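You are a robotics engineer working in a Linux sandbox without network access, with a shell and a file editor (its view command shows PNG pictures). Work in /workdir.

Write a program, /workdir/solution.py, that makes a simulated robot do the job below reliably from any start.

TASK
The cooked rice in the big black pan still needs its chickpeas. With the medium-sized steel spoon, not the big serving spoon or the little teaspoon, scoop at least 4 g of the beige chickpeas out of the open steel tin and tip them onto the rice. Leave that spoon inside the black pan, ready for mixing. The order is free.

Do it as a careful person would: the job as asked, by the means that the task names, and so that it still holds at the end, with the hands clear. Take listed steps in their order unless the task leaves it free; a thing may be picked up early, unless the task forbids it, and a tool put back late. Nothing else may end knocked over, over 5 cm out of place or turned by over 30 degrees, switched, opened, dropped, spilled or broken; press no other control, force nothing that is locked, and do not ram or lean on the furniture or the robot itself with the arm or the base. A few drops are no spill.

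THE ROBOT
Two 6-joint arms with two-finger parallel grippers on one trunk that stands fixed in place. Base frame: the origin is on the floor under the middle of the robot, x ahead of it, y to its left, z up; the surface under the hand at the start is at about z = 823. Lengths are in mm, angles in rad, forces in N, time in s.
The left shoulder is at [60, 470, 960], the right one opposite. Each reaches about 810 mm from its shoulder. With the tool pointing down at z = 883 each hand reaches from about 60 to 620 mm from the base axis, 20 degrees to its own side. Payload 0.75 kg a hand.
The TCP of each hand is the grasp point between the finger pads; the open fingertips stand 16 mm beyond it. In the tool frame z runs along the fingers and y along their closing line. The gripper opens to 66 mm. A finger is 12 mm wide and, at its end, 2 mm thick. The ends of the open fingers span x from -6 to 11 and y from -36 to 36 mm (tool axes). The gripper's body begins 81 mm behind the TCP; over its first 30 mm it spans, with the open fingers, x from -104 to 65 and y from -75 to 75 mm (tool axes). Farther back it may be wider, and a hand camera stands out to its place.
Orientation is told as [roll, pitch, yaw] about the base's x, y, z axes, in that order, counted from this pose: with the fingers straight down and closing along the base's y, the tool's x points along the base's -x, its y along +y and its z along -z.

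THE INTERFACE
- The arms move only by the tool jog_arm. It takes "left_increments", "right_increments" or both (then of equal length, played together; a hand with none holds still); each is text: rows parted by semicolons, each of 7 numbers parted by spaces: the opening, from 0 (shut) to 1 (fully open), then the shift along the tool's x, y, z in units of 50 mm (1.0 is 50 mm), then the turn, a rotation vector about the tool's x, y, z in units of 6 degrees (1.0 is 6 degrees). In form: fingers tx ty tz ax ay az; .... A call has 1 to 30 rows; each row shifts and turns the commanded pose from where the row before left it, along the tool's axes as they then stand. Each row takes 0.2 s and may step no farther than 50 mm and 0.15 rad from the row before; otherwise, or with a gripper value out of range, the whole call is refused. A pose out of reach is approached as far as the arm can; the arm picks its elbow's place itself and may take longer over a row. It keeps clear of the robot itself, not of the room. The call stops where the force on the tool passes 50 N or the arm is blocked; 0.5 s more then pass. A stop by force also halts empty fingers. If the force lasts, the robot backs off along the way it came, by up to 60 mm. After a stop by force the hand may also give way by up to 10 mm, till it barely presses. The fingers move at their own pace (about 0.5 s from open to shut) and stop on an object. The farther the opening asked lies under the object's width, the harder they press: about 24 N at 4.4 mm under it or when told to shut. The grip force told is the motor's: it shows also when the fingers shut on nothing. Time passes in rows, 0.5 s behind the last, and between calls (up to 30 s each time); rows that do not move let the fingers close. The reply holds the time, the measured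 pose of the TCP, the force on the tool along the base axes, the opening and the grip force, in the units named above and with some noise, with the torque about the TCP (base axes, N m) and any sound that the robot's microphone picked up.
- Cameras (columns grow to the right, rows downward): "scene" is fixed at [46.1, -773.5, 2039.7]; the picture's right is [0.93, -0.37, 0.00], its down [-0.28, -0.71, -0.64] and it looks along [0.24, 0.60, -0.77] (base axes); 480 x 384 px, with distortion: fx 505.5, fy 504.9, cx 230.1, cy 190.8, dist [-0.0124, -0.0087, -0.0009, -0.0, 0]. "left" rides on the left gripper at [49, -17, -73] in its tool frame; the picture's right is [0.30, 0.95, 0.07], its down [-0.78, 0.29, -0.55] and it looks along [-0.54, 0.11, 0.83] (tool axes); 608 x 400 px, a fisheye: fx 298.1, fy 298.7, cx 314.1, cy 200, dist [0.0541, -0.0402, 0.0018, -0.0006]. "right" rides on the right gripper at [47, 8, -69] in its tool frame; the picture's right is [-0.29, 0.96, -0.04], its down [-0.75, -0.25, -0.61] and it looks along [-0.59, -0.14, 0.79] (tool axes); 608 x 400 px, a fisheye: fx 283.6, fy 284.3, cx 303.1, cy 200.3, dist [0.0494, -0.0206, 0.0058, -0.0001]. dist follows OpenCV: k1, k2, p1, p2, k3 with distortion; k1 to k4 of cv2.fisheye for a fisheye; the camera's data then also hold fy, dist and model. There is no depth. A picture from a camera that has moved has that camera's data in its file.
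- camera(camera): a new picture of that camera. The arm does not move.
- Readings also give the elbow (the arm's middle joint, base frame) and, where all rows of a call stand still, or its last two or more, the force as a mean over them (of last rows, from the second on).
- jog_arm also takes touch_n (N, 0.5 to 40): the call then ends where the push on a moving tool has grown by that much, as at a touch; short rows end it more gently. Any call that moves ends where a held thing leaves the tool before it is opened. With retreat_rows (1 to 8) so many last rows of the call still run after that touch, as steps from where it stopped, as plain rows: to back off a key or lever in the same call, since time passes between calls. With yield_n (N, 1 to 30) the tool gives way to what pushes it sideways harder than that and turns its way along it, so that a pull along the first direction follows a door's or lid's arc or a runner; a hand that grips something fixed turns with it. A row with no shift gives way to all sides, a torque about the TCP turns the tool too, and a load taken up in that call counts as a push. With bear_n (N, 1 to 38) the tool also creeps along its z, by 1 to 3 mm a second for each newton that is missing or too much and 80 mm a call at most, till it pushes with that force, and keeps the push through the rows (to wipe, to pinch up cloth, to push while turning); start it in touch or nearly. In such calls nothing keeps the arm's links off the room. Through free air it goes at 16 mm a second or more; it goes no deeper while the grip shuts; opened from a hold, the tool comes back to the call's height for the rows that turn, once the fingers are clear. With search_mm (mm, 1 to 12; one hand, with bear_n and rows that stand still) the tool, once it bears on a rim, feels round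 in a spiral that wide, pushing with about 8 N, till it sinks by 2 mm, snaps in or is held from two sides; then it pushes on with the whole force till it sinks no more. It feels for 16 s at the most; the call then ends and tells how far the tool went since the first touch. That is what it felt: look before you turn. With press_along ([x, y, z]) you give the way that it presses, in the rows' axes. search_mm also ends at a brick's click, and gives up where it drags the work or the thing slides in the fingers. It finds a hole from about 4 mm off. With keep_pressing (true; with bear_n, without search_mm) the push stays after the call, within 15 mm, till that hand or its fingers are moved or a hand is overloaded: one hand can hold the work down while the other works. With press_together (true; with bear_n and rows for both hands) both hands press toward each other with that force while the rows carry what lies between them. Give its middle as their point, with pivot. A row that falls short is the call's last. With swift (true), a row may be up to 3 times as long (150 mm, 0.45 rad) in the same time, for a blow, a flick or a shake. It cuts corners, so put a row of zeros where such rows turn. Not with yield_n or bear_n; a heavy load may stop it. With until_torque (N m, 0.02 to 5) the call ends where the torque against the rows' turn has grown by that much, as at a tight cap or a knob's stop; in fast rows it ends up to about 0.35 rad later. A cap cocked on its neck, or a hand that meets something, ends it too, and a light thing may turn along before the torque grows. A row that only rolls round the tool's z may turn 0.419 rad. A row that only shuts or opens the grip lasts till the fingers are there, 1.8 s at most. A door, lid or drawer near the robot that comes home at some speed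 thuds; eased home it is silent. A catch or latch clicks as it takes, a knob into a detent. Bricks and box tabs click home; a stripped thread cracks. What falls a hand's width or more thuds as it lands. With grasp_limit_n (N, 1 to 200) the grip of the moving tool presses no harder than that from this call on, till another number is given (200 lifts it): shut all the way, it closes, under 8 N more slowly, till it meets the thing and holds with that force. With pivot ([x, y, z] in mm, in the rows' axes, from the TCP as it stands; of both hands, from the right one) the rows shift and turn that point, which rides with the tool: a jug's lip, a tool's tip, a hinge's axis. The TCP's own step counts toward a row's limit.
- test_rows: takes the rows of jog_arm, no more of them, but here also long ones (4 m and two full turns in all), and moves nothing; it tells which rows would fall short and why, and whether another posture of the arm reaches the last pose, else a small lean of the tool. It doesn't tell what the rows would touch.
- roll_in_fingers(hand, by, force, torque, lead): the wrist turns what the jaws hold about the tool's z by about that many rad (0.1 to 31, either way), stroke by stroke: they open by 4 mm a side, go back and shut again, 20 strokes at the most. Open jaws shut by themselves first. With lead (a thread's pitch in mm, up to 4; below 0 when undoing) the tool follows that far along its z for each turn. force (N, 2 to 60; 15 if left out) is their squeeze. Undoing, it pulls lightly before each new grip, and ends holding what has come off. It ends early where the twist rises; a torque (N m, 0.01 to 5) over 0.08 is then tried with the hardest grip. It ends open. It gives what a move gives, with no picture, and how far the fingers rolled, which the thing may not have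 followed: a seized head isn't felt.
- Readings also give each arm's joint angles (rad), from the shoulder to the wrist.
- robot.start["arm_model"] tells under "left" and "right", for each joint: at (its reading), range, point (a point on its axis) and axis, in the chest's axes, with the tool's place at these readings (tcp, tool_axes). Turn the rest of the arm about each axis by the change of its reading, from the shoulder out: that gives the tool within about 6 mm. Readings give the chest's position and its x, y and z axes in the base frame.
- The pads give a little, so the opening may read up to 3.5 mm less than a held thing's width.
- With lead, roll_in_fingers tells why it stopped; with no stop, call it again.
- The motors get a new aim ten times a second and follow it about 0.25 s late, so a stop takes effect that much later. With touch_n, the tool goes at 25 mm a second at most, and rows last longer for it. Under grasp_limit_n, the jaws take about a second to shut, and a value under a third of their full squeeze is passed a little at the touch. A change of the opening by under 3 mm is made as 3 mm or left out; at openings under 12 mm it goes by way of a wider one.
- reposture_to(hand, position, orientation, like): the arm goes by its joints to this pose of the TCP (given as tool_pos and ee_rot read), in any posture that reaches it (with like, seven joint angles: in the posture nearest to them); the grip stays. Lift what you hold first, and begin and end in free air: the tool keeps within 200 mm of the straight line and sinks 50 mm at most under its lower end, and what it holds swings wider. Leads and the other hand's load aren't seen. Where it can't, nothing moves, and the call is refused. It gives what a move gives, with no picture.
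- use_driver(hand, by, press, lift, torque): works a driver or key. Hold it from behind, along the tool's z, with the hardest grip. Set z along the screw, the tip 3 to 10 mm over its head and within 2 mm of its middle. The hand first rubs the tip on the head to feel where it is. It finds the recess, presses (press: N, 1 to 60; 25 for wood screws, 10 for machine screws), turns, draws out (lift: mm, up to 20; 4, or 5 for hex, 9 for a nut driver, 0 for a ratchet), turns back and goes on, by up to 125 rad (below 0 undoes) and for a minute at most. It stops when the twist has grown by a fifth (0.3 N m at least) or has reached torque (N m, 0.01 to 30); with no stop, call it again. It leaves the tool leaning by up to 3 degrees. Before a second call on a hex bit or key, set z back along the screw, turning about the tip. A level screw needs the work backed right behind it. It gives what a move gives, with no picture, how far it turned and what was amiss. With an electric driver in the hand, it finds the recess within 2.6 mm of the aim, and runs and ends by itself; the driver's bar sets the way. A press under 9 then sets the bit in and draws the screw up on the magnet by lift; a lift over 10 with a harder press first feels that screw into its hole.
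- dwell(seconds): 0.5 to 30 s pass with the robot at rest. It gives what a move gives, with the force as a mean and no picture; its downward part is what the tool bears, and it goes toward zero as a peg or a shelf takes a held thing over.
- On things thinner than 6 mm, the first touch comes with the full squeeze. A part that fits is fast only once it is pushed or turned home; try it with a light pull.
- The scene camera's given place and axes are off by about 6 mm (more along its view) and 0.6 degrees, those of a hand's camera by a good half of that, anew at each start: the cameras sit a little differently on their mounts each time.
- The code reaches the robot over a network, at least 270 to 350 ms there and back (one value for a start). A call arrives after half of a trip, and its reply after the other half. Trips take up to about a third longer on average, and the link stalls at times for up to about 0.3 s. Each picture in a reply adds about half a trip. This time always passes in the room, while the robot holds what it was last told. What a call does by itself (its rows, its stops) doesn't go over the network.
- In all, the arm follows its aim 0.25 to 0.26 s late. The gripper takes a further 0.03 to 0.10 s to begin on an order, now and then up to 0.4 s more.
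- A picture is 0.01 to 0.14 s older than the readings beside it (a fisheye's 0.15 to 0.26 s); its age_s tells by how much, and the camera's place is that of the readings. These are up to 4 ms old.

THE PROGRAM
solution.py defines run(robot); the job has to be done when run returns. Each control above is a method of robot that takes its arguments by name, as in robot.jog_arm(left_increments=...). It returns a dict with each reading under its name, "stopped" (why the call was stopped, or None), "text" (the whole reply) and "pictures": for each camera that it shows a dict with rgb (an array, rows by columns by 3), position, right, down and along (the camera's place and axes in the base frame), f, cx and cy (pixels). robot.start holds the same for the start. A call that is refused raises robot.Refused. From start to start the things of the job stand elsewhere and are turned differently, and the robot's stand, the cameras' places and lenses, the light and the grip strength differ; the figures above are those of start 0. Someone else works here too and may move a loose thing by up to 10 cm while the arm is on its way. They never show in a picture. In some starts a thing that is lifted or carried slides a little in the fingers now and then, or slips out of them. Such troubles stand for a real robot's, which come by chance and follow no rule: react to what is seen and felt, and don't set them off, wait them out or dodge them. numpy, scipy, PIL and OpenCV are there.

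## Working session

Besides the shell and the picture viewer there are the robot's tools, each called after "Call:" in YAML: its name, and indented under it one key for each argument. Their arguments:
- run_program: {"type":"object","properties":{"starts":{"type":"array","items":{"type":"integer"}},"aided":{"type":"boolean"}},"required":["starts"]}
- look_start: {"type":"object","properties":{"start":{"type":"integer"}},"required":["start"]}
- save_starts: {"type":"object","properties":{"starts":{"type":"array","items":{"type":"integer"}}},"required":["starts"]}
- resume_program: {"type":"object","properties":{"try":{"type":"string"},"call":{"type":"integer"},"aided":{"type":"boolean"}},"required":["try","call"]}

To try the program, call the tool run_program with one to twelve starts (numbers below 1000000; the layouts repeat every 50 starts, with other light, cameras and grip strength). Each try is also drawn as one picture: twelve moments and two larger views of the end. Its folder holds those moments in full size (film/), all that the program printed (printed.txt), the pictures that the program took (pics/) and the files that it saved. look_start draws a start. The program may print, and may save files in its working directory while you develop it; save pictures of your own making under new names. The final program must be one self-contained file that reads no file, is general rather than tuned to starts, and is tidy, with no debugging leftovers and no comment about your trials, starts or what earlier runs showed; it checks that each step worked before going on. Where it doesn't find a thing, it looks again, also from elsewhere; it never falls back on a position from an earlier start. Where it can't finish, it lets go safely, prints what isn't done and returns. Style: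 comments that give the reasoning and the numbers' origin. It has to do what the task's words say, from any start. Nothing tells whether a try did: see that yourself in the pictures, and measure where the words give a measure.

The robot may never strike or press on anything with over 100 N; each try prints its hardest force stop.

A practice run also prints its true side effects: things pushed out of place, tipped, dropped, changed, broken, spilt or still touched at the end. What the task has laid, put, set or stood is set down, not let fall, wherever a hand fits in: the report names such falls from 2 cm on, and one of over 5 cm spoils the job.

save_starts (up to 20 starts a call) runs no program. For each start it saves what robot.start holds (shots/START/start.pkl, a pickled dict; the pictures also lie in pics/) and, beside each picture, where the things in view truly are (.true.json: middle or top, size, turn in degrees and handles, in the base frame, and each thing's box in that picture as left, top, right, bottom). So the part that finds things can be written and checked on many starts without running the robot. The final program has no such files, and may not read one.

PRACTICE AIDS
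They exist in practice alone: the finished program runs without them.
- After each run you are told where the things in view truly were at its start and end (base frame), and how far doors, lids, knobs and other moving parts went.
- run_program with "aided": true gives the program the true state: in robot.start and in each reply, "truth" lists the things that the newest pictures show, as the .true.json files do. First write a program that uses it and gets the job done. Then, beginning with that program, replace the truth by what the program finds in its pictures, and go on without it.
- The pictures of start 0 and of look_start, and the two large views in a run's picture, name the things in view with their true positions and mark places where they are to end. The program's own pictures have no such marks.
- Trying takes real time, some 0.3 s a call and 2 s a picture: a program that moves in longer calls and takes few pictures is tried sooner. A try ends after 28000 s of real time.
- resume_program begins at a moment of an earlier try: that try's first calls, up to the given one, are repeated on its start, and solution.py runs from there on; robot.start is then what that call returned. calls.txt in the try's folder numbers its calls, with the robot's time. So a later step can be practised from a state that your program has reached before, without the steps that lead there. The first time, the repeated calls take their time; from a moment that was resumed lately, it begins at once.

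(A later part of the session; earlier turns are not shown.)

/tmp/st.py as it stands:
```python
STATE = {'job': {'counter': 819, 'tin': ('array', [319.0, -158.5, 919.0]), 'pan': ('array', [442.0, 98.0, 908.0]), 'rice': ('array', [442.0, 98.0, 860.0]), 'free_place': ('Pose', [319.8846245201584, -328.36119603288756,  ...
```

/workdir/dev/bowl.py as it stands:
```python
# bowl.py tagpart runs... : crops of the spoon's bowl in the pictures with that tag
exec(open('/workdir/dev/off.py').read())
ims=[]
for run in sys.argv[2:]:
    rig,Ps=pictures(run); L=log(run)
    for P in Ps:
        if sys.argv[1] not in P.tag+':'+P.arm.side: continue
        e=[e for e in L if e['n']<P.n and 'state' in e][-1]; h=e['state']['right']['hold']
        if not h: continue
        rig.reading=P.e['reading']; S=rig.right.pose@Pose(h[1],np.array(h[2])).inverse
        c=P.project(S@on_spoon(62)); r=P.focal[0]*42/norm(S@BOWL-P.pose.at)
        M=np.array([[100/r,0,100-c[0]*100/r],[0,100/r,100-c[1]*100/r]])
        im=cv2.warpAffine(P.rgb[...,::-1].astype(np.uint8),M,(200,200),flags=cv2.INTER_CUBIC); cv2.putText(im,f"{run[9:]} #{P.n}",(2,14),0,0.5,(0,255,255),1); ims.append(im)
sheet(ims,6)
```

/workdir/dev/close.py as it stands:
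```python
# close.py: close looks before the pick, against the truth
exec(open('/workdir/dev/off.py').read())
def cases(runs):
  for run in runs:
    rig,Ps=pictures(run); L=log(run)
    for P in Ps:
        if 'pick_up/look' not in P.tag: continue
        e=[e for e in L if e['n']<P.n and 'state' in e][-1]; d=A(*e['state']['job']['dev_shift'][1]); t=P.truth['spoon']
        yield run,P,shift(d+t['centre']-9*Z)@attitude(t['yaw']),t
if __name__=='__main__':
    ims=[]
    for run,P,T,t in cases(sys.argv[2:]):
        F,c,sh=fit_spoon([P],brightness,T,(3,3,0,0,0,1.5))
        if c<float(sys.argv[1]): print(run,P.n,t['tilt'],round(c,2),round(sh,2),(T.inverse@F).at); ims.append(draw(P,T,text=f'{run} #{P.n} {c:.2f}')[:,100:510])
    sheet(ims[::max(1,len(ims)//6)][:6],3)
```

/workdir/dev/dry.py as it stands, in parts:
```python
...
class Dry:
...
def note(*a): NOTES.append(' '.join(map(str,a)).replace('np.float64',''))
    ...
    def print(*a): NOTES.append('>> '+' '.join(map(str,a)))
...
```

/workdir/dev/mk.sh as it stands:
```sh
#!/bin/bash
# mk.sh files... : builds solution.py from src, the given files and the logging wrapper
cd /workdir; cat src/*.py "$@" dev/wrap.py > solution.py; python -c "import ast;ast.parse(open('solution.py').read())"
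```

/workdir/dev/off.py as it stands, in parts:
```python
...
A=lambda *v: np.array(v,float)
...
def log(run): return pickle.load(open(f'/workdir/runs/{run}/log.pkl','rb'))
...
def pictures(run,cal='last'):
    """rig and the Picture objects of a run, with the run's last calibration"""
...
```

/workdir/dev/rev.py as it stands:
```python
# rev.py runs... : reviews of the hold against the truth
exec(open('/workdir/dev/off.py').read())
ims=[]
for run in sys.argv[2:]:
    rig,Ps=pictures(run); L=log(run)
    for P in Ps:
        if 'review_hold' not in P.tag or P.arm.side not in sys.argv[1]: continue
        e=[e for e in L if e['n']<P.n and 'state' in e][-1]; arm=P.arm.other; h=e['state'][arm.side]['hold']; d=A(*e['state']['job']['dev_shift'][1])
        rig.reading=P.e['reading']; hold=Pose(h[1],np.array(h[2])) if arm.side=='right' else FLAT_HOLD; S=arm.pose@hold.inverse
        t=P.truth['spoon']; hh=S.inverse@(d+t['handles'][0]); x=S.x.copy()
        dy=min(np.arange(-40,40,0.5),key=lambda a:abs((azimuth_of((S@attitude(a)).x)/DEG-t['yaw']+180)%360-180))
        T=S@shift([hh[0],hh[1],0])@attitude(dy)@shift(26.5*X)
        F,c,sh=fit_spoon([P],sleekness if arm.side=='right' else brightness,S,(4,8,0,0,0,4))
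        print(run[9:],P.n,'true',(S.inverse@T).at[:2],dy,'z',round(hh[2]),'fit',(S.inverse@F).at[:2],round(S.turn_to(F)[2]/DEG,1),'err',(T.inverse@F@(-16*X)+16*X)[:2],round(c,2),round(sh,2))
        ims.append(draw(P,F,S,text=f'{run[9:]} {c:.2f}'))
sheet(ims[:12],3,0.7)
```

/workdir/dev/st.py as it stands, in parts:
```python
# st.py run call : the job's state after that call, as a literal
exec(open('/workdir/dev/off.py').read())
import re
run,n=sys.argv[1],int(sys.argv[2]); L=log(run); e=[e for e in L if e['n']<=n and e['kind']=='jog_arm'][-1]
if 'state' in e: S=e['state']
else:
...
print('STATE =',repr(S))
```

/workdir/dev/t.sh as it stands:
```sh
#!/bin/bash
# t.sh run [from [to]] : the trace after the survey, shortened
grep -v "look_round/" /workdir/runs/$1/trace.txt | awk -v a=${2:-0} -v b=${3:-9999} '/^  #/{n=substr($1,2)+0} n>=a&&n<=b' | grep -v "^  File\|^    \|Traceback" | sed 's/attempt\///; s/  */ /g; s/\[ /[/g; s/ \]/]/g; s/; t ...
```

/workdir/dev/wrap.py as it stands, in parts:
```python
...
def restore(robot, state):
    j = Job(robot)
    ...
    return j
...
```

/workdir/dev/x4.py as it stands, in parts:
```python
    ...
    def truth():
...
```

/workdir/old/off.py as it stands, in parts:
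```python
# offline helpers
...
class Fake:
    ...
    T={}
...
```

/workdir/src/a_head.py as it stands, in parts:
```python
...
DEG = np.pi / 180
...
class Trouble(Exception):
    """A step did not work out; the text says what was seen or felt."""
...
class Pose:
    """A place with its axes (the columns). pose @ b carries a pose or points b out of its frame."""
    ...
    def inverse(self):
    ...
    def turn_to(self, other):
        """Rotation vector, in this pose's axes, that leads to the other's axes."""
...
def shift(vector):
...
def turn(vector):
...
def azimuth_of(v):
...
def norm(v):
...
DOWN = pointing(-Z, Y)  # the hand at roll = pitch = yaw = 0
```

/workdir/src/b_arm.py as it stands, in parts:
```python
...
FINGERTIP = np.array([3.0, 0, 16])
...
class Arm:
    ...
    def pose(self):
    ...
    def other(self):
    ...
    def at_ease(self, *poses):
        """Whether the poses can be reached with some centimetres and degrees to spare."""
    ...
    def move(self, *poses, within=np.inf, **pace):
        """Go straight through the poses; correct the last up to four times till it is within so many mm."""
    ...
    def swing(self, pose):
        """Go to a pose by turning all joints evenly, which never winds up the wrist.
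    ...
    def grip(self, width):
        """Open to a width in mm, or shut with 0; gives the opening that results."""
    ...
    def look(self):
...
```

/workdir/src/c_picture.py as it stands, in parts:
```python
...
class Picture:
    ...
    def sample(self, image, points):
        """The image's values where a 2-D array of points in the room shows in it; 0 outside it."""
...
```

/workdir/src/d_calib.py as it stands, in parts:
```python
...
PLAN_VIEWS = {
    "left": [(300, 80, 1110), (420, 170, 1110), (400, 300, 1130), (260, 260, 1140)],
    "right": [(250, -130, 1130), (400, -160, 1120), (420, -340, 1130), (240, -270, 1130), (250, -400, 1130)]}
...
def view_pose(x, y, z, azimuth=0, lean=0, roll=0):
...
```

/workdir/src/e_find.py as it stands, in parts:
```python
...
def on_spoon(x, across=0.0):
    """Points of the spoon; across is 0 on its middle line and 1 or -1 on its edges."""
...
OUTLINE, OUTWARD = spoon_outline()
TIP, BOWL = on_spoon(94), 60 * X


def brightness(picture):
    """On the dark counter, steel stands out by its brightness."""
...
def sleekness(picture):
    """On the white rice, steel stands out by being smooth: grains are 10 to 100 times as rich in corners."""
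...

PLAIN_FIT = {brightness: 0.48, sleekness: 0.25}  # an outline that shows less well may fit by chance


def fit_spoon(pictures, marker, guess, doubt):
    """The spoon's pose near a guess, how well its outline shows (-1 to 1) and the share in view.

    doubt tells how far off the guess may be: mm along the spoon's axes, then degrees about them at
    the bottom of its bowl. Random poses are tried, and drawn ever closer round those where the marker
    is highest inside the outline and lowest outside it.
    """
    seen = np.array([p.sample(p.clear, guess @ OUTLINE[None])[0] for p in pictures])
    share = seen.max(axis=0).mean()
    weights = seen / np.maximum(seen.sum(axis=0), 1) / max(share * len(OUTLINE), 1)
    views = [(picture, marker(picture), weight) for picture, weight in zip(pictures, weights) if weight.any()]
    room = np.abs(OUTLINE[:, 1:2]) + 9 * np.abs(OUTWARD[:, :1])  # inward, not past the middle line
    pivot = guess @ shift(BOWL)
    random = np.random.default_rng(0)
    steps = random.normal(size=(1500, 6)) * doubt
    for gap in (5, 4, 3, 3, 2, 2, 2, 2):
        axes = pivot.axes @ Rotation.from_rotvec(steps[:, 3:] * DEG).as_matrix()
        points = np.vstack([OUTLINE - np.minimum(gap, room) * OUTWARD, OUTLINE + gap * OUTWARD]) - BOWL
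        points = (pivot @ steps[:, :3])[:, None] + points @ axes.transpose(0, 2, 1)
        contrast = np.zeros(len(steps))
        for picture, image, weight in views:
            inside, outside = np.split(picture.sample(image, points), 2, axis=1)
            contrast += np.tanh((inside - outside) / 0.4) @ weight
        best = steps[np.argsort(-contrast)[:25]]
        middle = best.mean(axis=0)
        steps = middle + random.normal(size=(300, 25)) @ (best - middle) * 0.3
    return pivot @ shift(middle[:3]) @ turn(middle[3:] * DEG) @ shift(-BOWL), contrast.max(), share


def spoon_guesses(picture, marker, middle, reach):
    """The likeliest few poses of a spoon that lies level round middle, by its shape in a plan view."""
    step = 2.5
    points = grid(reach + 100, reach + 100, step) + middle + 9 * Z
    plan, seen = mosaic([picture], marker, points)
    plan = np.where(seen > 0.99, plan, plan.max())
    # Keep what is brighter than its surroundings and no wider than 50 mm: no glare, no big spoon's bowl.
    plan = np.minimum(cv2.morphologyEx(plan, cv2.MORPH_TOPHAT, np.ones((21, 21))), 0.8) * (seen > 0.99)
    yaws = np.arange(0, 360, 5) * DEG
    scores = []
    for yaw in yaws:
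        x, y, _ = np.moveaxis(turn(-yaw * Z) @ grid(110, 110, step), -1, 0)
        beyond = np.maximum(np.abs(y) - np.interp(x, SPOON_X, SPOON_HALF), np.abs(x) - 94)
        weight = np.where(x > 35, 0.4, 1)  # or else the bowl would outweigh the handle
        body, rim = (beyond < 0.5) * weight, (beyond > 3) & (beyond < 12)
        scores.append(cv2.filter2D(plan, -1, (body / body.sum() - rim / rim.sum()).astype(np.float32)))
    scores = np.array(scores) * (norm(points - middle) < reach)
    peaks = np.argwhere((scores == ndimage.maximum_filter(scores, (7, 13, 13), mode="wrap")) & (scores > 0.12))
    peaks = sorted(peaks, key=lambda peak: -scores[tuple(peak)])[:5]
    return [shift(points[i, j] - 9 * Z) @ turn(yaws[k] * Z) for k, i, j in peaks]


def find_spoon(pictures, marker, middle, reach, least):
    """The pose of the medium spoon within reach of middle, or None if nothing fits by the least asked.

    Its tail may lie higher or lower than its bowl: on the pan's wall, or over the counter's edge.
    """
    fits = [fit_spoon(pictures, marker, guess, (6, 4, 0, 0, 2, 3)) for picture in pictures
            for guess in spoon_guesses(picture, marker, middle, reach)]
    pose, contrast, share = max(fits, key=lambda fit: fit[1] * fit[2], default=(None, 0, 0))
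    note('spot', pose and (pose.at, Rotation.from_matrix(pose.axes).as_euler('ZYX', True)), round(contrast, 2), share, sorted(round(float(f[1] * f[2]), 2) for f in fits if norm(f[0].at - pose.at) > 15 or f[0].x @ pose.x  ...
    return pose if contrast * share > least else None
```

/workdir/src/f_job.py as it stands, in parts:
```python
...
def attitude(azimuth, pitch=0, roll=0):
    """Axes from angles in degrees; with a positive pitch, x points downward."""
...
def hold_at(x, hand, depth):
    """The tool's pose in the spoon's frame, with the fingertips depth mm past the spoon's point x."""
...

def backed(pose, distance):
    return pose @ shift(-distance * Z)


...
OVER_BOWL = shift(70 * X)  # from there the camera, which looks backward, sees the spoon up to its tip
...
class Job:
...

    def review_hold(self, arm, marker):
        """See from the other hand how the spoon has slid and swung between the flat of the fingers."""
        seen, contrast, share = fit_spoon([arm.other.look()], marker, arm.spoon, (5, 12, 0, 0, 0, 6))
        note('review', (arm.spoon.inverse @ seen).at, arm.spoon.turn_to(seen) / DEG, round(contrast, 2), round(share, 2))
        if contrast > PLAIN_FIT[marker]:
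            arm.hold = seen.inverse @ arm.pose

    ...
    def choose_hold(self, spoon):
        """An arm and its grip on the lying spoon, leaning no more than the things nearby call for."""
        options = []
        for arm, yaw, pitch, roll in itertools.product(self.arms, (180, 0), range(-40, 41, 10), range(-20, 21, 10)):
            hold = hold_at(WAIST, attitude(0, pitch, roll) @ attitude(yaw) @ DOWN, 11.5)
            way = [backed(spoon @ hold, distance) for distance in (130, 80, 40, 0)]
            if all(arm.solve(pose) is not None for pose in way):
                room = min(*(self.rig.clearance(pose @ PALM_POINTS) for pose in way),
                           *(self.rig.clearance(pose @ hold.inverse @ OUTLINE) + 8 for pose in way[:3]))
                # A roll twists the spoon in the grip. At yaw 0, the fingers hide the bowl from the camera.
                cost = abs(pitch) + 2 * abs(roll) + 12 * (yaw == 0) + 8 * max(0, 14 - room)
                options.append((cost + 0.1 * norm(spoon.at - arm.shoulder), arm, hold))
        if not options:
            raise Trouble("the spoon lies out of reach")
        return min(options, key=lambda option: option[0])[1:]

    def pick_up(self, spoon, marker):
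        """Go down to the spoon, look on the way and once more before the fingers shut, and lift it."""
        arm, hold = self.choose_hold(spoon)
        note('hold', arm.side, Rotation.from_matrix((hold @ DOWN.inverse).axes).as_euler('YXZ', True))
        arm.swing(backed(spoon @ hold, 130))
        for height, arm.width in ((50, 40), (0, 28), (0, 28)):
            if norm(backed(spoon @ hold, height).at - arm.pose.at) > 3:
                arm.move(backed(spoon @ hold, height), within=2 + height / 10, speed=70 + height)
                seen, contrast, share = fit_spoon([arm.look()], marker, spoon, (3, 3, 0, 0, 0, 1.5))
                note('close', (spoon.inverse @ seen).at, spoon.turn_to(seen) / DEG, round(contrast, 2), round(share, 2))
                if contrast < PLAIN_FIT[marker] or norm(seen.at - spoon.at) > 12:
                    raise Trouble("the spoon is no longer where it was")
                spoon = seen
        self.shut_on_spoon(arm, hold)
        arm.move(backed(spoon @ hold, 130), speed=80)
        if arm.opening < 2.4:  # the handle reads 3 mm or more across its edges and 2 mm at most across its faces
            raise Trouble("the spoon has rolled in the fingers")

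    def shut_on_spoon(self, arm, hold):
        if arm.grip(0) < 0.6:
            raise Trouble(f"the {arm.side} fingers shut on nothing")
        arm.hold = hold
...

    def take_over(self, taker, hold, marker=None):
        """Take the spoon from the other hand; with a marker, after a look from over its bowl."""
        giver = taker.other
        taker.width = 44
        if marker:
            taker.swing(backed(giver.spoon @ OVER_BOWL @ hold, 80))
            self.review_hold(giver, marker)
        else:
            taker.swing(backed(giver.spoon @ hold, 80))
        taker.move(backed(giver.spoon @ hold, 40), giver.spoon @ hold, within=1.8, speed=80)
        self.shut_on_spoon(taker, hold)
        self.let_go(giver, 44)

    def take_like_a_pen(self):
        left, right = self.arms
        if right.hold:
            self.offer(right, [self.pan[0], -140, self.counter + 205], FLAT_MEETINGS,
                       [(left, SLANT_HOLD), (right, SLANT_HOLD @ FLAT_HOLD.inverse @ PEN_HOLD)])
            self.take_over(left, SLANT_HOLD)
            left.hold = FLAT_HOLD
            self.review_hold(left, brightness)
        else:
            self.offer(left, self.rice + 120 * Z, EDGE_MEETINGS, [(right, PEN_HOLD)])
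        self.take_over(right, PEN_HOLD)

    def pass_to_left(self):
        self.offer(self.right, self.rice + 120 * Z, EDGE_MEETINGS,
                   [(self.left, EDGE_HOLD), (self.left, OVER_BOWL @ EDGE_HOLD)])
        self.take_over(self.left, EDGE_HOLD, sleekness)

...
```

```bash
cd /workdir && for r in $(ls runs | grep "^033"); do echo -n "${r:9} "; dev/t.sh $r | grep "pour/move\|^way.*0, 30" | awk '/^way/{w=$NF; next} {match($0,/h\[[^]]*\]/); h=substr($0,RSTART+1,RLENGTH-1); match($0,/c\[[^ ]*/); printf "%s %s c%s | ", $2, h, substr($0,RSTART+2,RLENGTH-2)} END{print w}'; done; python dev/rev.py left $(ls runs | grep "^033"); cp /tmp/m.png /tmp/m2.png; python dev/bowl.py attempt/look:left $(ls runs | grep "^033")
```

```text
16 t235 [3.6 0.3 36.3] c4.6 | t240 [3.7 1.1 36.8] c5.1 | t247 [4.3 0. 36.6] c6. | t248 [4.8 0.9 36.] c6.2 | 56)
17 t222 [5.8 -2.8 33.1] c4.4 | t226 [4.4 -0.7 31.6] c2.7 | t233 [5.3 -1.4 31.4] c5.8 | t234 [5.7 -2. 32.3] c5.4 | 42)
18 t219 [3.6 -0.8 33.9] c3.3 | t223 [3.8 -0.3 32.9] c3.8 | t230 [5.6 -0.9 32.7] c7.3 | t232 [5.6 -0.5 33.2] c8. | 35)
19 
20 t221 [3.2 -1.5 37.4] c3.1 | t226 [3.2 -1.1 36.2] c3.6 | t233 [3.4 -1.6 35.9] c3.6 | t235 [3.8 -1.4 37.] c4.4 | 56)
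21 t285 [7. 0.7 41.8] c8.5 | t289 [7. -0.4 41.9] c9.2 | t296 [6.1 -1. 41.2] c9.5 | t298 [8.4 -0.5 42.1] c10.9 | 56)
22 t548 [1.7 0. 36.4] c1.4 | t553 [3.5 -0.3 38.9] c4.5 | t560 [4.1 -1.7 39.5] c6.7 | t561 [10.8 -1.6 43.] c13.9 | 56)
23 t226 [2.6 -0.7 39.1] c2.7 | t230 [5.2 -0. 41.1] c5.9 | t237 [19. -2.1 41.7] c25.7 | t239 [19. -0.4 43.1] c24.9 | 35)
25 t222 [9.8 -2.8 40.3] c13.1 | t227 [8.3 -0.2 39.3] c11.9 | t234 [9.1 -0.4 39.1] c11.4 | t236 [10.3 -0.7 38.6] c12.8 | 56)
29 t276 [2.8 0.1 36.] c3.1 | t280 [1.7 1.6 36.8] c1.1 | t287 [2.9 1.4 36.] c3.7 | t289 [2.1 1.1 36.] c2.4 | 56)
35 t217 [3.8 -0.3 37.9] c4.1 | t221 [3.8 -1.5 37.3] c3.5 | t228 [6.3 -1.9 36.9] c8.5 | t230 [5.4 -1.7 36.8] c8.7 | 50)
8 t289 [3.9 0.5 33.] c1. | t294 [3.3 -0.1 32.9] c0.9 | t300 [3.9 0.7 33.5] c1.1 | t302 [4.3 0.6 33.3] c2.4 | 56)
16 94 true [ 0.8 -2.2] -1.5 z 6 fit [ 0.8 -4. ] 1.4 err [ 0.1 -2.6] 0.46 1.0
17 95 true [-3.4 -1.3] 0.5 z 8 fit [-3.  -4.1] 0.4 err [ 0.4 -2.8] 0.43 1.0
18 93 true [-2.4 -3.2] -2.0 z 8 fit [ 1.6 -5.5] 0.5 err [ 4.1 -2.8] 0.37 1.0
20 91 true [ 0.9 -1.8] -1.0 z 9 fit [-0.7 -3. ] -0.4 err [-1.6 -1.4] 0.52 1.0
21 126 true [ 6.8 -9.7] -6.5 z 9 fit [ 9.1 -8.1] -7.5 err [2.2 2.1] 0.55 0.96
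22 233 true [  6.8 -11.3] -8.0 z 9 fit [  6.4 -12.9] -5.3 err [-0.2 -2.5] 0.47 1.0
23 92 true [  5.6 -23.1] -14.5 z 9 fit [-31.3  26.4] -10.4 err [-48.1  37.5] 0.44 1.0
23 157 true [ 5.2 -6.9] -5.0 z 8 fit [ 3.3 -4.4] -3.9 err [-2.1  2. ] 0.54 1.0
25 90 true [ 4.6 -8. ] -7.0 z 8 fit [ 3.8 -9.9] -5.4 err [-0.6 -2.4] 0.56 1.0
29 122 true [1.6 0.9] -1.5 z 8 fit [ 0.6 -3.4] 1.4 err [-0.9 -5.1] 0.49 1.0
35 89 true [ 0.7 -5.9] -3.0 z 9 fit [-1.  -4.8] -0.6 err [-1.7  0.4] 0.49 1.0
8 128 true [-2.4  1.2] 5.0 z 6 fit [-4.   2.4] 6.5 err [-1.5  0.9] 0.57 1.0
```

View /tmp/m2.png

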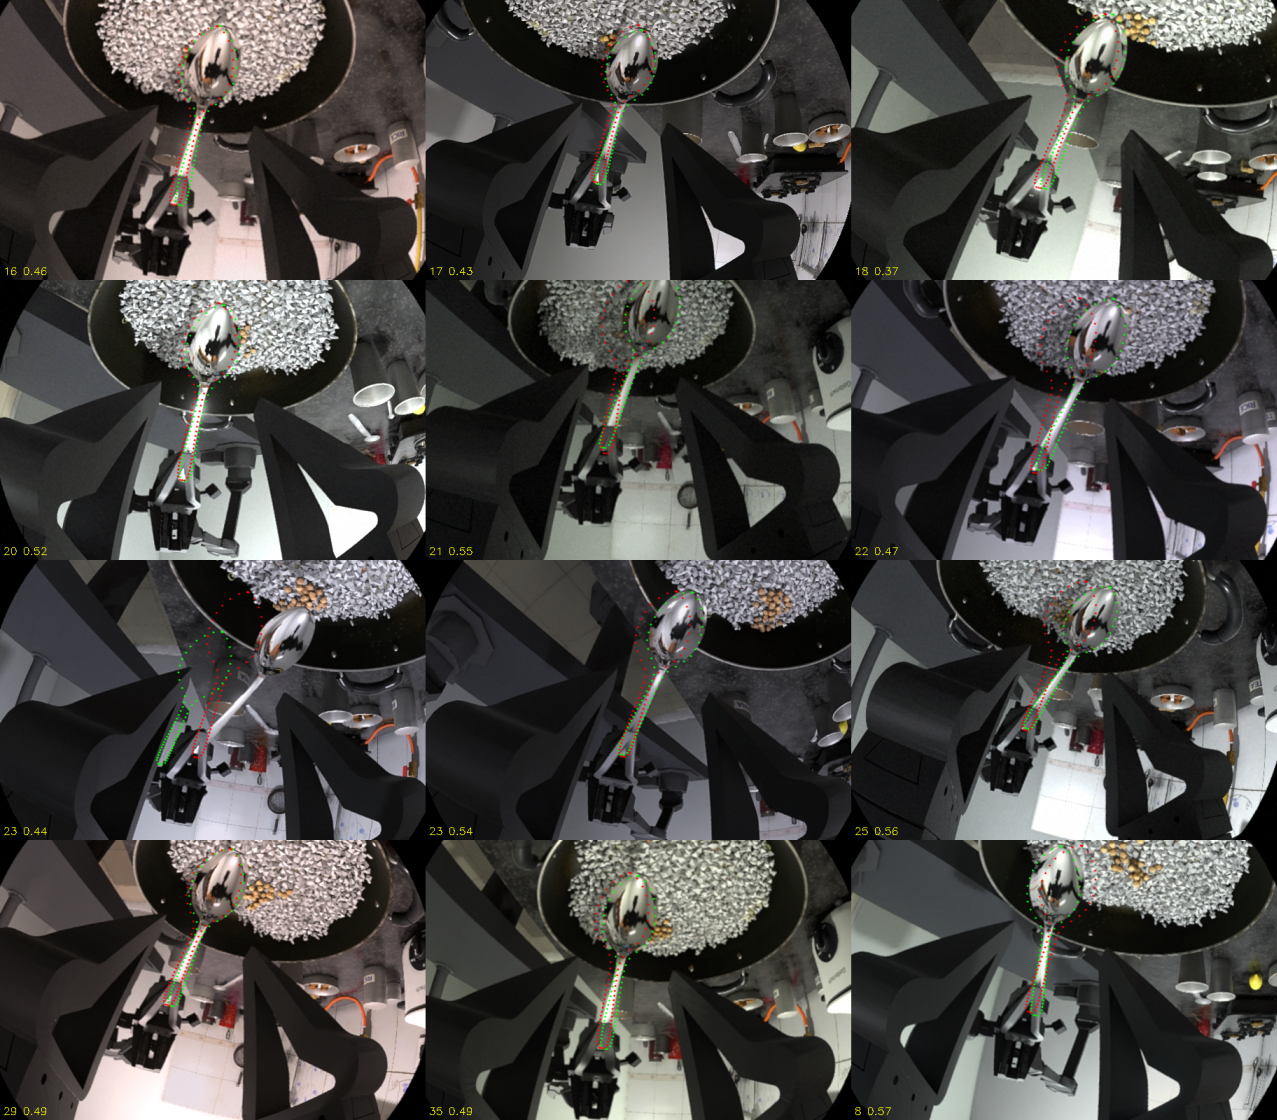

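```bash
cd /workdir && python - <<'E'
p='src/e_find.py'; s=open(p).read()
old=s[s.index("def fit_spoon("):s.index("def spoon_guesses")]
new='''def fit_spoon(pictures, marker, guess, doubt, pivot=BOWL):
    """The spoon's pose near a guess, how well its outline shows (-1 to 1) and the share in view.

    doubt tells how far off the guess may be: mm along the spoon's axes, then degrees about them at
    the pivot. Random poses are tried, and drawn ever closer round those where the marker is highest
    inside the outline and lowest outside it. Straying by three times the doubt costs 0.05.
    """
    seen = np.array([p.sample(p.clear, guess @ OUTLINE[None])[0] for p in pictures])
    share = seen.max(axis=0).mean()
    weights = seen / np.maximum(seen.sum(axis=0), 1) / max(share * len(OUTLINE), 1)
    views = [(picture, marker(picture), weight) for picture, weight in zip(pictures, weights) if weight.any()]
    room = np.abs(OUTLINE[:, 1:2]) + 9 * np.abs(OUTWARD[:, :1])  # inward, not past the middle line
    frame = guess @ shift(pivot)
    random = np.random.default_rng(0)
    draws = random.normal(size=(1500, 6))
    for gap in (5, 4, 3, 3, 2, 2, 2, 2):
        steps = draws * doubt
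        axes = frame.axes @ Rotation.from_rotvec(steps[:, 3:] * DEG).as_matrix()
        points = np.vstack([OUTLINE - np.minimum(gap, room) * OUTWARD, OUTLINE + gap * OUTWARD]) - pivot
        points = (frame @ steps[:, :3])[:, None] + points @ axes.transpose(0, 2, 1)
        contrast = -0.05 * (norm(draws) / 3) ** 2
        for picture, image, weight in views:
            inside, outside = np.split(picture.sample(image, points), 2, axis=1)
            contrast += np.tanh((inside - outside) / 0.4) @ weight
        best = draws[np.argsort(-contrast)[:25]]
        draws = best.mean(axis=0) + random.normal(size=(300, 25)) @ (best - best.mean(axis=0)) * 0.3
    step = best.mean(axis=0) * doubt
    return frame @ shift(step[:3]) @ turn(step[3:] * DEG) @ shift(-pivot), contrast.max(), share


'''
s=s.replace(old,new); open(p,'w').write(s)
E
cat > dev/rev2.py <<'E'
# perturbed reviews of the pen hold
exec(open('/workdir/dev/off.py').read())
def both(p): return 0.5*brightness(p)+sleekness(p)
res={}
for run in sys.argv[1:]:
    rig,Ps=pictures(run); L=log(run)
    for P in Ps:
        if 'review_hold' not in P.tag or P.arm.side!='left': continue
        e=[e for e in L if e['n']<P.n and 'state' in e][-1]; arm=P.arm.other; h=e['state'][arm.side]['hold']; d=A(*e['state']['job']['dev_shift'][1])
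        rig.reading=P.e['reading']; S=arm.pose@Pose(h[1],np.array(h[2])).inverse
        t=P.truth['spoon']; hh=S.inverse@(d+t['handles'][0])
        dy=min(np.arange(-40,40,0.5),key=lambda a:abs((azimuth_of((S@attitude(a)).x)/DEG-t['yaw']+180)%360-180))
        T=S@shift([hh[0],hh[1],0])@attitude(dy)@shift(26.5*X)
        for m in (brightness,sleekness,both):
            im=m(P)
            for sx,sy,yaw in [(0,0,0),(-8,8,15),(-8,-8,-15),(-15,5,20),(3,-5,8)]:
                G=T@shift([-46+sx,sy,0])@attitude(yaw)@shift(46*X)
                F,c,sh=fit_spoon([P],lambda p:im,G,(6,4,0,0,0,9),on_spoon(-46)); res.setdefault(m.__name__,[]).append([*(T.inverse@F@(-16*X)+16*X)[:2],c])
for k,v in res.items():
    v=np.array(v); print(k,'|dx|',np.percentile(abs(v[:,0]),[50,90,100]),'|dy|',np.percentile(abs(v[:,1]),[50,90,100]),'c',np.percentile(v[:,2],[0,10,50])*100)
E
cat > dev/roll.py <<'E'
exec(open('/workdir/dev/close.py').read().split("if __name__")[0])
for run in sys.argv[1:]:
    rig,Ps=pictures(run); prev=-9
    for _,P,T,t in cases([run]):
        first=P.n-prev>15; prev=P.n
        if not first or norm(P.tool.at-T.at)>90 or abs((T.inverse@P.tool.at)[1])>8: continue
        plan=[p for p in Ps if p.n<P.n and 'look_round' in p.tag and p.arm.side=='right'][-5:]
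        o=[]
        for pics in (plan,[P],plan+[P]*3):
            F,c,sh=fit_spoon(pics,brightness,T,(4,4,0,14,0,2)); o.append(f'{T.turn_to(F)[0]/DEG:4.0f} {c:.2f}')
        print(run[9:],P.n,'tilt',t['tilt'],*o,sep=' | ')
E
export OMP_NUM_THREADS=1; python dev/rev2.py $(ls runs | grep "^033") & python dev/roll.py $(ls runs | grep "^03[013]"); wait
```

```text
brightness |dx| [ 2.   4.1 17.8] |dy| [1.1 3.1 3.5] c [27.2 48.1 58. ]
sleekness |dx| [ 1.5 12.6 28. ] |dy| [ 2.   9.9 19.3] c [21.8 30.3 46.8]
both |dx| [ 1.5  6.5 27.8] |dy| [ 1.6  5.1 19.2] c [29.2 42.7 61.2]
2 | 53 | tilt | 0 |    2 0.86 |    2 0.87 |    2 0.85
3 | 82 | tilt | 14 |  -13 0.87 |  -14 0.83 |  -13 0.83
11 | 53 | tilt | 0 |    1 0.85 |   -3 0.89 |   -2 0.82
12 | 53 | tilt | 0 |   -6 0.86 |    6 0.86 |   -3 0.83
13 | 53 | tilt | 0 |    4 0.83 |   -7 0.88 |    1 0.80
14 | 53 | tilt | 0 |   -6 0.85 |    2 0.95 |   -4 0.86
15 | 53 | tilt | 0 |   -4 0.90 |   -8 0.94 |   -4 0.87
4 | 82 | tilt | 0 |   -4 0.87 |   -3 0.93 |   -2 0.87
5 | 53 | tilt | 0 |    1 0.77 |   -8 0.52 |    3 0.67
6 | 53 | tilt | 0 |   -7 0.75 |   -2 0.83 |   -2 0.76
8 | 53 | tilt | 0 |   -1 0.88 |   -0 0.90 |    2 0.87
9 | 82 | tilt | 17 |   10 0.86 |    9 0.81 |   10 0.82
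16 | 53 | tilt | 0 |   -3 0.89 |  -17 0.90 |   -1 0.88
17 | 53 | tilt | 0 |   -6 0.79 |    3 0.83 |   -8 0.79
18 | 53 | tilt | 0 |   -4 0.86 |  -12 0.89 |   -6 0.85
19 | 82 | tilt | 14 |  -15 0.71 |  -12 0.83 |  -19 0.72
19 | 113 | tilt | 14 |  -17 0.71 |  -11 0.85 |  -19 0.72
19 | 144 | tilt | 14 |  -17 0.70 |  -10 0.85 |  -10 0.74
19 | 180 | tilt | 14 |  -11 0.72 |   -9 0.86 |  -12 0.74
19 | 209 | tilt | 14 |  -12 0.73 |  -11 0.85 |  -12 0.75
19 | 238 | tilt | 14 |  -11 0.78 |  -12 0.83 |  -13 0.77
19 | 267 | tilt | 14 |   -7 0.75 |  -12 0.84 |  -10 0.76
20 | 53 | tilt | 0 |    1 0.90 |   -7 0.91 |    0 0.90
21 | 53 | tilt | 5 |   -0 0.83 |    2 0.86 |    4 0.81
21 | 90 | tilt | 5 |    1 0.79 |   -7 0.85 |    2 0.78
22 | 82 | tilt | 17 |    9 0.88 |    4 0.65 |    8 0.76
22 | 111 | tilt | 17 |   10 0.88 |    7 0.69 |    5 0.72
22 | 138 | tilt | 17 |    7 0.88 |    3 0.68 |    9 0.77
22 | 171 | tilt | 17 |   10 0.88 |    8 0.72 |    7 0.78
22 | 199 | tilt | 17 |    9 0.87 |    6 0.89 |    7 0.87
23 | 53 | tilt | 0 |    2 0.72 |   -0 0.88 |    2 0.76
23 | 132 | tilt | 4 |   -6 0.87 |    2 0.90 |   -4 0.86
25 | 53 | tilt | 0 |   -2 0.93 |   -0 0.98 |   -2 0.92
29 | 82 | tilt | 0 |    6 0.89 |    2 0.72 |    3 0.79
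8 | 82 | tilt | 0 |   -1 0.89 |   -0 0.87 |   -1 0.88
```

```bash
cd /workdir && python - <<'E'
p='src/f_job.py'; s=open(p).read()
def rep(a,b,n=1):
    global s
    assert s.count(a)>=1,a
    s=s.replace(a,b)
rep("def review_hold(self, arm, marker):","def review_hold(self, arm):")
rep("fit_spoon([arm.other.look()], marker, arm.spoon, (5, 12, 0, 0, 0, 6))","fit_spoon([arm.other.look()], brightness, arm.spoon, (6, 4, 0, 0, 0, 9), arm.hold @ FINGERTIP)")
rep("if contrast > PLAIN_FIT[marker]:","if contrast > FAINT:")
rep("contrast < PLAIN_FIT[marker] or","contrast < FAINT or")
rep("self.review_hold(left, brightness)","self.review_hold(left)")
old=s[s.index("    def take_over("):s.index("        taker.move(backed(giver.spoon @ hold, 40)")]
rep(old,'''    def take_over(self, taker, hold, look_first=False):
        """Take the spoon from the other hand, which only lets go once this one has it."""
        giver = taker.other
        taker.width = 44
        if look_first:
            taker.swing(backed(giver.spoon @ OVER_BOWL @ hold, 80))
            self.review_hold(giver)
        else:
            taker.swing(backed(giver.spoon @ hold, 80))
''')
rep("EDGE_HOLD, sleekness)","EDGE_HOLD, look_first=True)")
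rep("((50, 40), (0, 28), (0, 28))","((50, 40), (0, 25), (0, 25))")
open(p,'w').write(s)
p='src/e_find.py'; s=open(p).read()
rep("PLAIN_FIT = {brightness: 0.48, sleekness: 0.25}  # an outline that shows less well may fit by chance\n\n\n","")
rep("TIP, BOWL = on_spoon(94), 60 * X\n","TIP, BOWL = on_spoon(94), 60 * X\nFAINT = 0.25  # the outline fits bare counter by up to 0.2, and a spoon that mirrors the dark hand by 0.35\n")
rep("(6, 4, 0, 0, 2, 3)","(6, 4, 0, 9, 2, 3)")
rep("    Its tail may lie higher or lower than its bowl: on the pan's wall, or over the counter's edge.","    It may rest rolled to one side, and with its tail up on the pan's wall or down over the counter's edge.")
open(p,'w').write(s)
E
python dev/st.py 033_start22 170 > /tmp/st.py; cat > dev/x6.py <<'E'

def run(robot):
    j = restore(robot, STATE); R = j.right; d = j.dev_shift
    R.move(backed(R.pose, 5)); out = []
    for roll, x in [(9, 22), (16, 22), (0, 22), (9, 19), (0, 19), (9, 25), (0, 25), (-8, 22)] * 2:
        t = robot.truth['spoon']; t0 = t['tilt']
        if t0 > 40: break
        S = shift(d + t['centre'] - 9 * Z) @ attitude(t['yaw']); S = shift((j.counter - S.at[2]) * Z) @ S @ shift([0, 0.1 * t0, 0]) @ attitude(0, 0, roll)
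        hold = hold_at(x, attitude(180) @ DOWN, 11.5); R.width = 25
        R.move(backed(S @ hold, 30)); R.move(S @ hold, within=2, speed=70); c = R.pose.inverse @ (d + robot.truth['spoon']['centre'])
        op = R.grip(0); out.append(f"r{roll} x{x} t{t0}->{robot.truth['spoon']['tilt']} op{op} c{c}"); R.grip(25); R.move(backed(R.pose, 40))
    print('\n'.join(out))
E
dev/mk.sh /tmp/st.py dev/x6.py
```

```text
(no output)
```

Call:
resume_program:
  try: "033_start22"
  call: 170
  aided: true

```text
start 22: the program ran to its end; ended at 414 s after 2 calls; force stops 0; side effects: none; picture: runs/034_start22/film.png
truly, at the start (base frame, mm): spoon middle [401.0, -286.0, 832.0], turned 6.0 degrees; chickpea tin middle [478.0, -131.0, 873.0], turned 173.0 degrees; black cooking pan middle [504.0, 122.0, 879.0], turned 117.0 degrees; steel tumbler middle [606.0, -155.0, 869.0], turned -59.0 degrees; steel tumbler middle [599.0, -262.0, 869.0], turned -60.0 degrees
truly, at the end (base frame, mm): spoon middle [369.0, -378.0, 832.0], turned 10.0 degrees; chickpea tin middle [478.0, -131.0, 873.0], turned 173.0 degrees; black cooking pan middle [504.0, 122.0, 879.0], turned 117.0 degrees; steel tumbler middle [599.0, -262.0, 869.0], turned -60.0 degrees; teaspoon middle [647.0, -407.0, 828.0], turned -95.0 degrees; steel rice spoon middle [578.0, -542.0, 835.0], turned -89.0 degrees; steel tumbler middle [606.0, -155.0, 869.0], turned -59.0 degrees; sponge middle [373.0, 603.0, 839.0]; lemon middle [718.0, -435.0, 842.0], turned -4.0 degrees; lump of jaggery middle [721.0, -296.0, 841.0], turned -78.0 degrees; lump of jaggery middle [751.0, -319.0, 842.0], turned -91.0 degrees; jaggery bowl middle [748.0, -292.0, 841.0], turned -104.0 degrees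; lump of jaggery middle [745.0, -266.0, 839.0], turned -90.0 degrees; lump of jaggery middle [775.0, -288.0, 838.0], turned -92.0 degrees; large burner knob middle [677.0, -668.0, 869.0], turned to 0.0 degrees (shut 0.0, open 180.0); tea pan middle [406.0, -846.0, 872.0], turned -89.0 degrees
truly, parts that move: rice cooker heat dial turns from 210 (shut) to 0 (open) degrees: 210 at the start, 210 to 210 on the way, 210 at the end; top left drawer unit drawer slides from 0 (shut) to 475 (open) mm: 0 at the start, 0 to 0 on the way, 0 at the end; large burner knob turns from 0 (shut) to 180 (open) degrees: 0 at the start, 0 to 0 on the way, 0 at the end
CRASH Trouble('a move of the right arm is out of reach')
```

```bash
cd /workdir && sed -i 's/attitude(180) @ DOWN, 11.5); R.width = 25/DOWN, 11.5); R.width = 25\n        if not out: R.move(backed(R.pose, 80)); R.swing(backed(S @ hold, 130))/' dev/x6.py; dev/mk.sh /tmp/st.py dev/x6.py
```

```text
(no output)
```

Call:
resume_program:
  try: "033_start22"
  call: 170
  aided: true

```text
start 22: the program ran to its end; ended at 571 s after 84 calls; force stops 0; side effects: none; picture: runs/035_start22/film.png
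truly, at the start (base frame, mm): spoon middle [401.0, -286.0, 832.0], turned 6.0 degrees; chickpea tin middle [478.0, -131.0, 873.0], turned 173.0 degrees; black cooking pan middle [504.0, 122.0, 879.0], turned 117.0 degrees; steel tumbler middle [606.0, -155.0, 869.0], turned -59.0 degrees; steel tumbler middle [599.0, -262.0, 869.0], turned -60.0 degrees
truly, at the end (base frame, mm): spoon middle [386.0, -400.0, 832.0], turned -75.0 degrees; chickpea tin middle [478.0, -131.0, 873.0], turned 173.0 degrees; black cooking pan middle [504.0, 122.0, 879.0], turned 117.0 degrees; steel rice spoon middle [578.0, -542.0, 835.0], turned -89.0 degrees; steel tumbler middle [599.0, -262.0, 869.0], turned -60.0 degrees; teaspoon middle [647.0, -407.0, 828.0], turned -95.0 degrees; lemon middle [718.0, -435.0, 842.0], turned -4.0 degrees; steel tumbler middle [606.0, -155.0, 869.0], turned -59.0 degrees; sponge middle [373.0, 603.0, 839.0]; lump of jaggery middle [721.0, -296.0, 841.0], turned -78.0 degrees; lump of jaggery middle [751.0, -319.0, 842.0], turned -91.0 degrees; jaggery bowl middle [748.0, -292.0, 841.0], turned -104.0 degrees; large burner knob middle [677.0, -668.0, 869.0], turned to 0.0 degrees (shut 0.0, open 180.0); lump of jaggery middle [745.0, -266.0, 839.0], turned -90.0 degrees; tea pan middle [406.0, -846.0, 872.0], turned -89.0 degrees; lump of jaggery middle [775.0, -288.0, 838.0], turned -92.0 degrees
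truly, parts that move: large burner knob turns from 0 (shut) to 180 (open) degrees: 0 at the start, 0 to 0 on the way, 0 at the end
r9 x22 t17->3 op4.3 c[25.8 -1.3 12.5]
r16 x22 t4->14 op4.4 c[25.   1.2 12.4]
r0 x22 t17->4 op5.2 c[24.5 -2.3 12.2]
r9 x19 t2->4 op3.5 c[21.6 -0.4 12. ]
r0 x19 t0->5 op3.6 c[22.  -0.8 12.2]
r9 x25 t4->2 op5.8 c[27.8 -0.5 13.3]
r0 x25 t2->9 op5.0 c[27.5 -1.2 12.5]
r-8 x22 t14->10 op4.3 c[25.4 -2.6 12.6]
r9 x22 t14->79 op0.0 c[24.1 -0.9 11.7]
r16 x22 t14->74 op0.0 c[25.3  0.  12. ]
r0 x22 t14->40 op3.6 c[23.8 -2.4 12.1]
r9 x19 t14->75 op0.0 c[21.  -1.3 11.9]
r0 x19 t14->85 op0.0 c[21.  -2.6 12.1]
r9 x25 t14->77 op0.0 c[26.7 -0.7 13.1]
r0 x25 t14->93 op0.0 c[26.3 -1.2 12.6]
r-8 x22 t14->94 op0.0 c[24.8 -2.2 12.6]
```

```bash
cd /workdir && python - <<'E'
p='src/f_job.py'; s=open(p).read()
def rep(a,b,n=1):
    global s
    assert s.count(a)>=1,a
    s=s.replace(a,b)
rep('''def backed(pose''','''def upright(spoon):
    """A lying spoon, rolled back on its bowl till it leans to neither side."""
    return spoon @ turn(-np.arctan2(spoon.y[2], spoon.z[2]) * X)


def backed(pose''')
old=s[s.index("    def pick_up("):s.index("        if arm.opening < 2.4")]
rep(old,'''    def pick_up(self, spoon, marker):
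        """Go down to the spoon, look on the way and once more before the fingers shut, and lift it.

        The finger that touches first rolls the spoon, by 4 degrees for each mm, and from 15 degrees on
        the squeeze flips it. So the hand aims at the upright spoon, however that leans now.
        """
        arm, hold = self.choose_hold(upright(spoon))
        note('hold', arm.side, Rotation.from_matrix((hold @ DOWN.inverse).axes).as_euler('YXZ', True))
        arm.swing(backed(upright(spoon) @ hold, 130))
        for height, arm.width in ((50, 40), (0, 28), (0, 28)):
            goal = backed(upright(spoon) @ hold, height)
            if norm((goal.inverse @ arm.pose.at) / [3, 1.3, 3]) > 1:
                arm.move(goal, within=1.6 + height / 10, speed=70 + height)
                seen, contrast, share = fit_spoon([arm.look()], marker, spoon, (3, 2, 0, 0, 0, 1.5))
                note('close', (spoon.inverse @ seen).at, spoon.turn_to(seen) / DEG, round(contrast, 2), round(share, 2))
                if contrast < FAINT or norm(seen.at - spoon.at) > 12:
                    raise Trouble("the spoon is no longer where it was")
                spoon = seen
        self.shut_on_spoon(arm, hold)
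        arm.move(backed(goal, 130), speed=80)
''')
rep("8 * max(0, 14 - room)\n","8 * max(0, 14 - room) - 25 * arm.at_ease(*way)\n")
open(p,'w').write(s)
E
cat > dev/x6.py <<'E'

def run(robot):
    j = restore(robot, STATE); R = j.right; d = j.dev_shift
    R.move(backed(R.pose, 80)); out = []
    def shut(arm, hold):
        c = R.pose.inverse @ (d + robot.truth['spoon']['centre']); t0 = robot.truth['spoon']['tilt']; op = R.grip(0)
        out.append(f"est{np.arctan2(S.y[2], S.z[2]) / DEG:.0f} t{t0}->{robot.truth['spoon']['tilt']} op{op} c{c} y{hold.y[1]:.0f}"); raise Trouble('')
    j.shut_on_spoon = shut
    for side in [1, -1, -1, 1, 1, -1, 0, -1, 1, 0]:
        R.width = 66; pics = []
        for v in PLAN_VIEWS['right']: R.swing(view_pose(*v)); pics.append(R.look())
        S = find_spoon(pics, brightness, [440, -260, j.counter], 300, 0.6)
        try: j.pick_up(S, brightness)
        except Trouble as t: out[-1:] = [' '.join(out[-1:] + [str(t)])]
        P = R.pose; R.grip(28)
        if side: R.move(P @ shift(side * 6 * Y), within=1.5); R.grip(7.5); R.grip(28)
        R.move(backed(R.pose, 130))
    print('\n'.join(out))
E
dev/mk.sh /tmp/st.py dev/x6.py
```

```text
(no output)
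```

Call:
resume_program:
  try: "033_start22"
  call: 170
  aided: true

```text
start 22: the program ran to its end; ended at 864 s after 246 calls; force stops 0; side effects: none; picture: runs/036_start22/film.png
truly, at the start (base frame, mm): spoon middle [401.0, -286.0, 832.0], turned 6.0 degrees; chickpea tin middle [478.0, -131.0, 873.0], turned 173.0 degrees; black cooking pan middle [504.0, 122.0, 879.0], turned 117.0 degrees; steel tumbler middle [606.0, -155.0, 869.0], turned -59.0 degrees; steel tumbler middle [599.0, -262.0, 869.0], turned -60.0 degrees
truly, at the end (base frame, mm): spoon middle [378.0, -381.0, 832.0], turned 20.0 degrees; chickpea tin middle [478.0, -131.0, 873.0], turned 173.0 degrees; black cooking pan middle [504.0, 122.0, 879.0], turned 117.0 degrees; steel tumbler middle [599.0, -262.0, 869.0], turned -60.0 degrees; teaspoon middle [647.0, -407.0, 828.0], turned -95.0 degrees; steel rice spoon middle [578.0, -542.0, 835.0], turned -89.0 degrees; steel tumbler middle [606.0, -155.0, 869.0], turned -59.0 degrees; sponge middle [373.0, 603.0, 839.0]; lemon middle [718.0, -435.0, 842.0], turned -4.0 degrees; lump of jaggery middle [721.0, -296.0, 841.0], turned -78.0 degrees; lump of jaggery middle [751.0, -319.0, 842.0], turned -91.0 degrees; jaggery bowl middle [748.0, -292.0, 841.0], turned -104.0 degrees; lump of jaggery middle [745.0, -266.0, 839.0], turned -90.0 degrees; lump of jaggery middle [775.0, -288.0, 838.0], turned -92.0 degrees; large burner knob middle [677.0, -668.0, 869.0], turned to 0.0 degrees (shut 0.0, open 180.0); dish brush middle [361.0, 798.0, 843.0], turned -85.0 degrees
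truly, parts that move: large burner knob turns from 0 (shut) to 180 (open) degrees: 0 at the start, 0 to 0 on the way, 0 at the end
est8 t17->6 op5.0 c[20.1 -1.2 12.3] y1 
est-9 t14->9 op3.8 c[24.6  0.9 11.7] y1 
est7 t17->90 op0.0 c[18.1  0.3 11.2] y1 
est7 t17->10 op4.8 c[19.2 -0.2 13.2] y1 
est-9 t14->89 op0.0 c[25.8  0.9 11.2] y1 
est-9 t14->8 op4.0 c[27.2  0.5 11.6] y1 
est-3 t0->2 op3.5 c[22.2 -0.9 10.8] y1 
est-5 t4->12 op4.2 c[25.3  1.  12.2] y1 
est7 t17->8 op4.4 c[26.5 -0.6 12. ] y1 
est-10 t14->14 op3.8 c[27.1  0.1 11.8] y1
```

```bash
cd /workdir && cat > dev/x7.py <<'E'

def run(robot):
    j = restore(robot, STATE); R = j.right; d = j.dev_shift
    R.move(backed(R.pose, 80)); out = {}; hold = hold_at(22, DOWN, 11.5); n = 0
    def true():
        t = robot.truth['spoon']; roll = t['tilt'] * (1 if t['tilt'] > 15 else -1 if t['tilt'] > 12 else 0)
        return shift([*(d + t['centre'])[:2], j.counter]) @ attitude(t['yaw']) @ shift([0, 0.157 * roll, 0]), roll
    R.swing(backed(true()[0] @ hold, 130))
    for rep in range(10):
      for hand, aim, depth in [(0, 0, 11.5), (1, 1, 11.5), (0.5, 0.5, 11.5), (0.5, 1, 11.5), (0, 0, 8), (0.5, 0, 11.5)]:
        hold = hold_at(22, DOWN, depth); R.width = 25
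        for k in range(3):
            S, roll = true()
            if roll: break
            side = 1 if robot.truth['spoon']['yaw'] < 12 else -1
            R.move(S @ hold @ shift(side * (5 + k) * Y), within=2); R.grip(7.5); R.grip(25)
        S, roll = true()
        if abs(roll) > 40: break
        G = shift(S @ attitude(0, 0, aim * roll) @ on_spoon(22)) @ Pose(axes=S.axes) @ attitude(0, 0, hand * roll) @ shift(-on_spoon(22)) @ hold
        R.move(backed(G, 25), G, within=1.8, speed=70); e = (G.inverse @ R.pose.at)[1] * np.sign(roll)
        op = R.grip(0); R.move(backed(G, 4)); t = robot.truth['spoon']['tilt']; R.move(G)
        out.setdefault((hand, aim, depth), []).append(f"{roll}>{t}({e:.0f})"); R.grip(25)
    for k, v in out.items(): print(k, *v)
E
dev/mk.sh /tmp/st.py dev/x7.py
```

```text
(no output)
```

Call:
resume_program:
  try: "033_start22"
  call: 170
  aided: true

```text
start 22: the program ran to its end; ended at 1208 s after 481 calls; force stops 0; side effects: the hand isn't clear of dessert spoon; picture: runs/037_start22/film.png
truly, at the start (base frame, mm): spoon middle [401.0, -286.0, 832.0], turned 6.0 degrees; chickpea tin middle [478.0, -131.0, 873.0], turned 173.0 degrees; black cooking pan middle [504.0, 122.0, 879.0], turned 117.0 degrees; steel tumbler middle [606.0, -155.0, 869.0], turned -59.0 degrees; steel tumbler middle [599.0, -262.0, 869.0], turned -60.0 degrees
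truly, at the end (base frame, mm): spoon middle [398.0, -323.0, 832.0], turned -62.0 degrees; chickpea tin middle [478.0, -131.0, 873.0], turned 173.0 degrees; black cooking pan middle [504.0, 122.0, 879.0], turned 117.0 degrees; steel tumbler middle [599.0, -262.0, 869.0], turned -60.0 degrees; teaspoon middle [647.0, -407.0, 828.0], turned -95.0 degrees; steel tumbler middle [606.0, -155.0, 869.0], turned -59.0 degrees; steel rice spoon middle [578.0, -542.0, 835.0], turned -89.0 degrees; lump of jaggery middle [721.0, -296.0, 841.0], turned -78.0 degrees; lemon middle [718.0, -435.0, 842.0], turned -4.0 degrees; sponge middle [373.0, 603.0, 839.0]; jaggery bowl middle [748.0, -292.0, 841.0], turned -104.0 degrees; lump of jaggery middle [745.0, -266.0, 839.0], turned -90.0 degrees; lump of jaggery middle [751.0, -319.0, 842.0], turned -91.0 degrees; lump of jaggery middle [775.0, -288.0, 838.0], turned -92.0 degrees; piece of ginger middle [809.0, -396.0, 832.0], turned 39.0 degrees; large burner knob middle [677.0, -668.0, 869.0], turned to 0.0 degrees (shut 0.0, open 180.0)
truly, parts that move: large burner knob turns from 0 (shut) to 180 (open) degrees: 0 at the start, 0 to 0 on the way, 0 at the end
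(0, 0, 11.5) 17>2(1) -14>4(1) -14>86(-0) -14>3(-0) -14>6(-1) -14>90(-1) -14>1(-0) -14>85(0) -14>5(-0) -14>0(1)
(1, 1, 11.5) -14>10(0) -14>13(-1) -14>11(0) -14>13(-0) -14>14(-1) -14>13(1) -14>14(-1) -14>13(0) -14>14(-0) -14>13(0)
(0.5, 0.5, 11.5) -14>4(1) -14>7(1) -14>1(1) -14>4(1) -14>7(1) -14>6(1) -14>8(0) -14>13(-0) -14>92(-1) -14>3(0)
(0.5, 1, 11.5) -14>13(1) -14>5(1) -14>16(-1) -14>9(1) -14>12(1) -14>10(0) -14>14(-1) -14>9(1) -14>14(-0) -14>13(-1)
(0, 0, 8) 17>1(1) -14>7(-0) 17>7(-1) -14>6(0) -14>9(-0) -14>7(-1) -14>11(-1) -14>5(0) 17>0(0) -14>3(0)
(0.5, 0, 11.5) 17>83(1) -14>6(-1) -14>3(-0) -14>4(-0) -14>4(-0) -14>3(-1) -14>7(-1) 17>1(0) -14>4(0) -14>1(-0)
```

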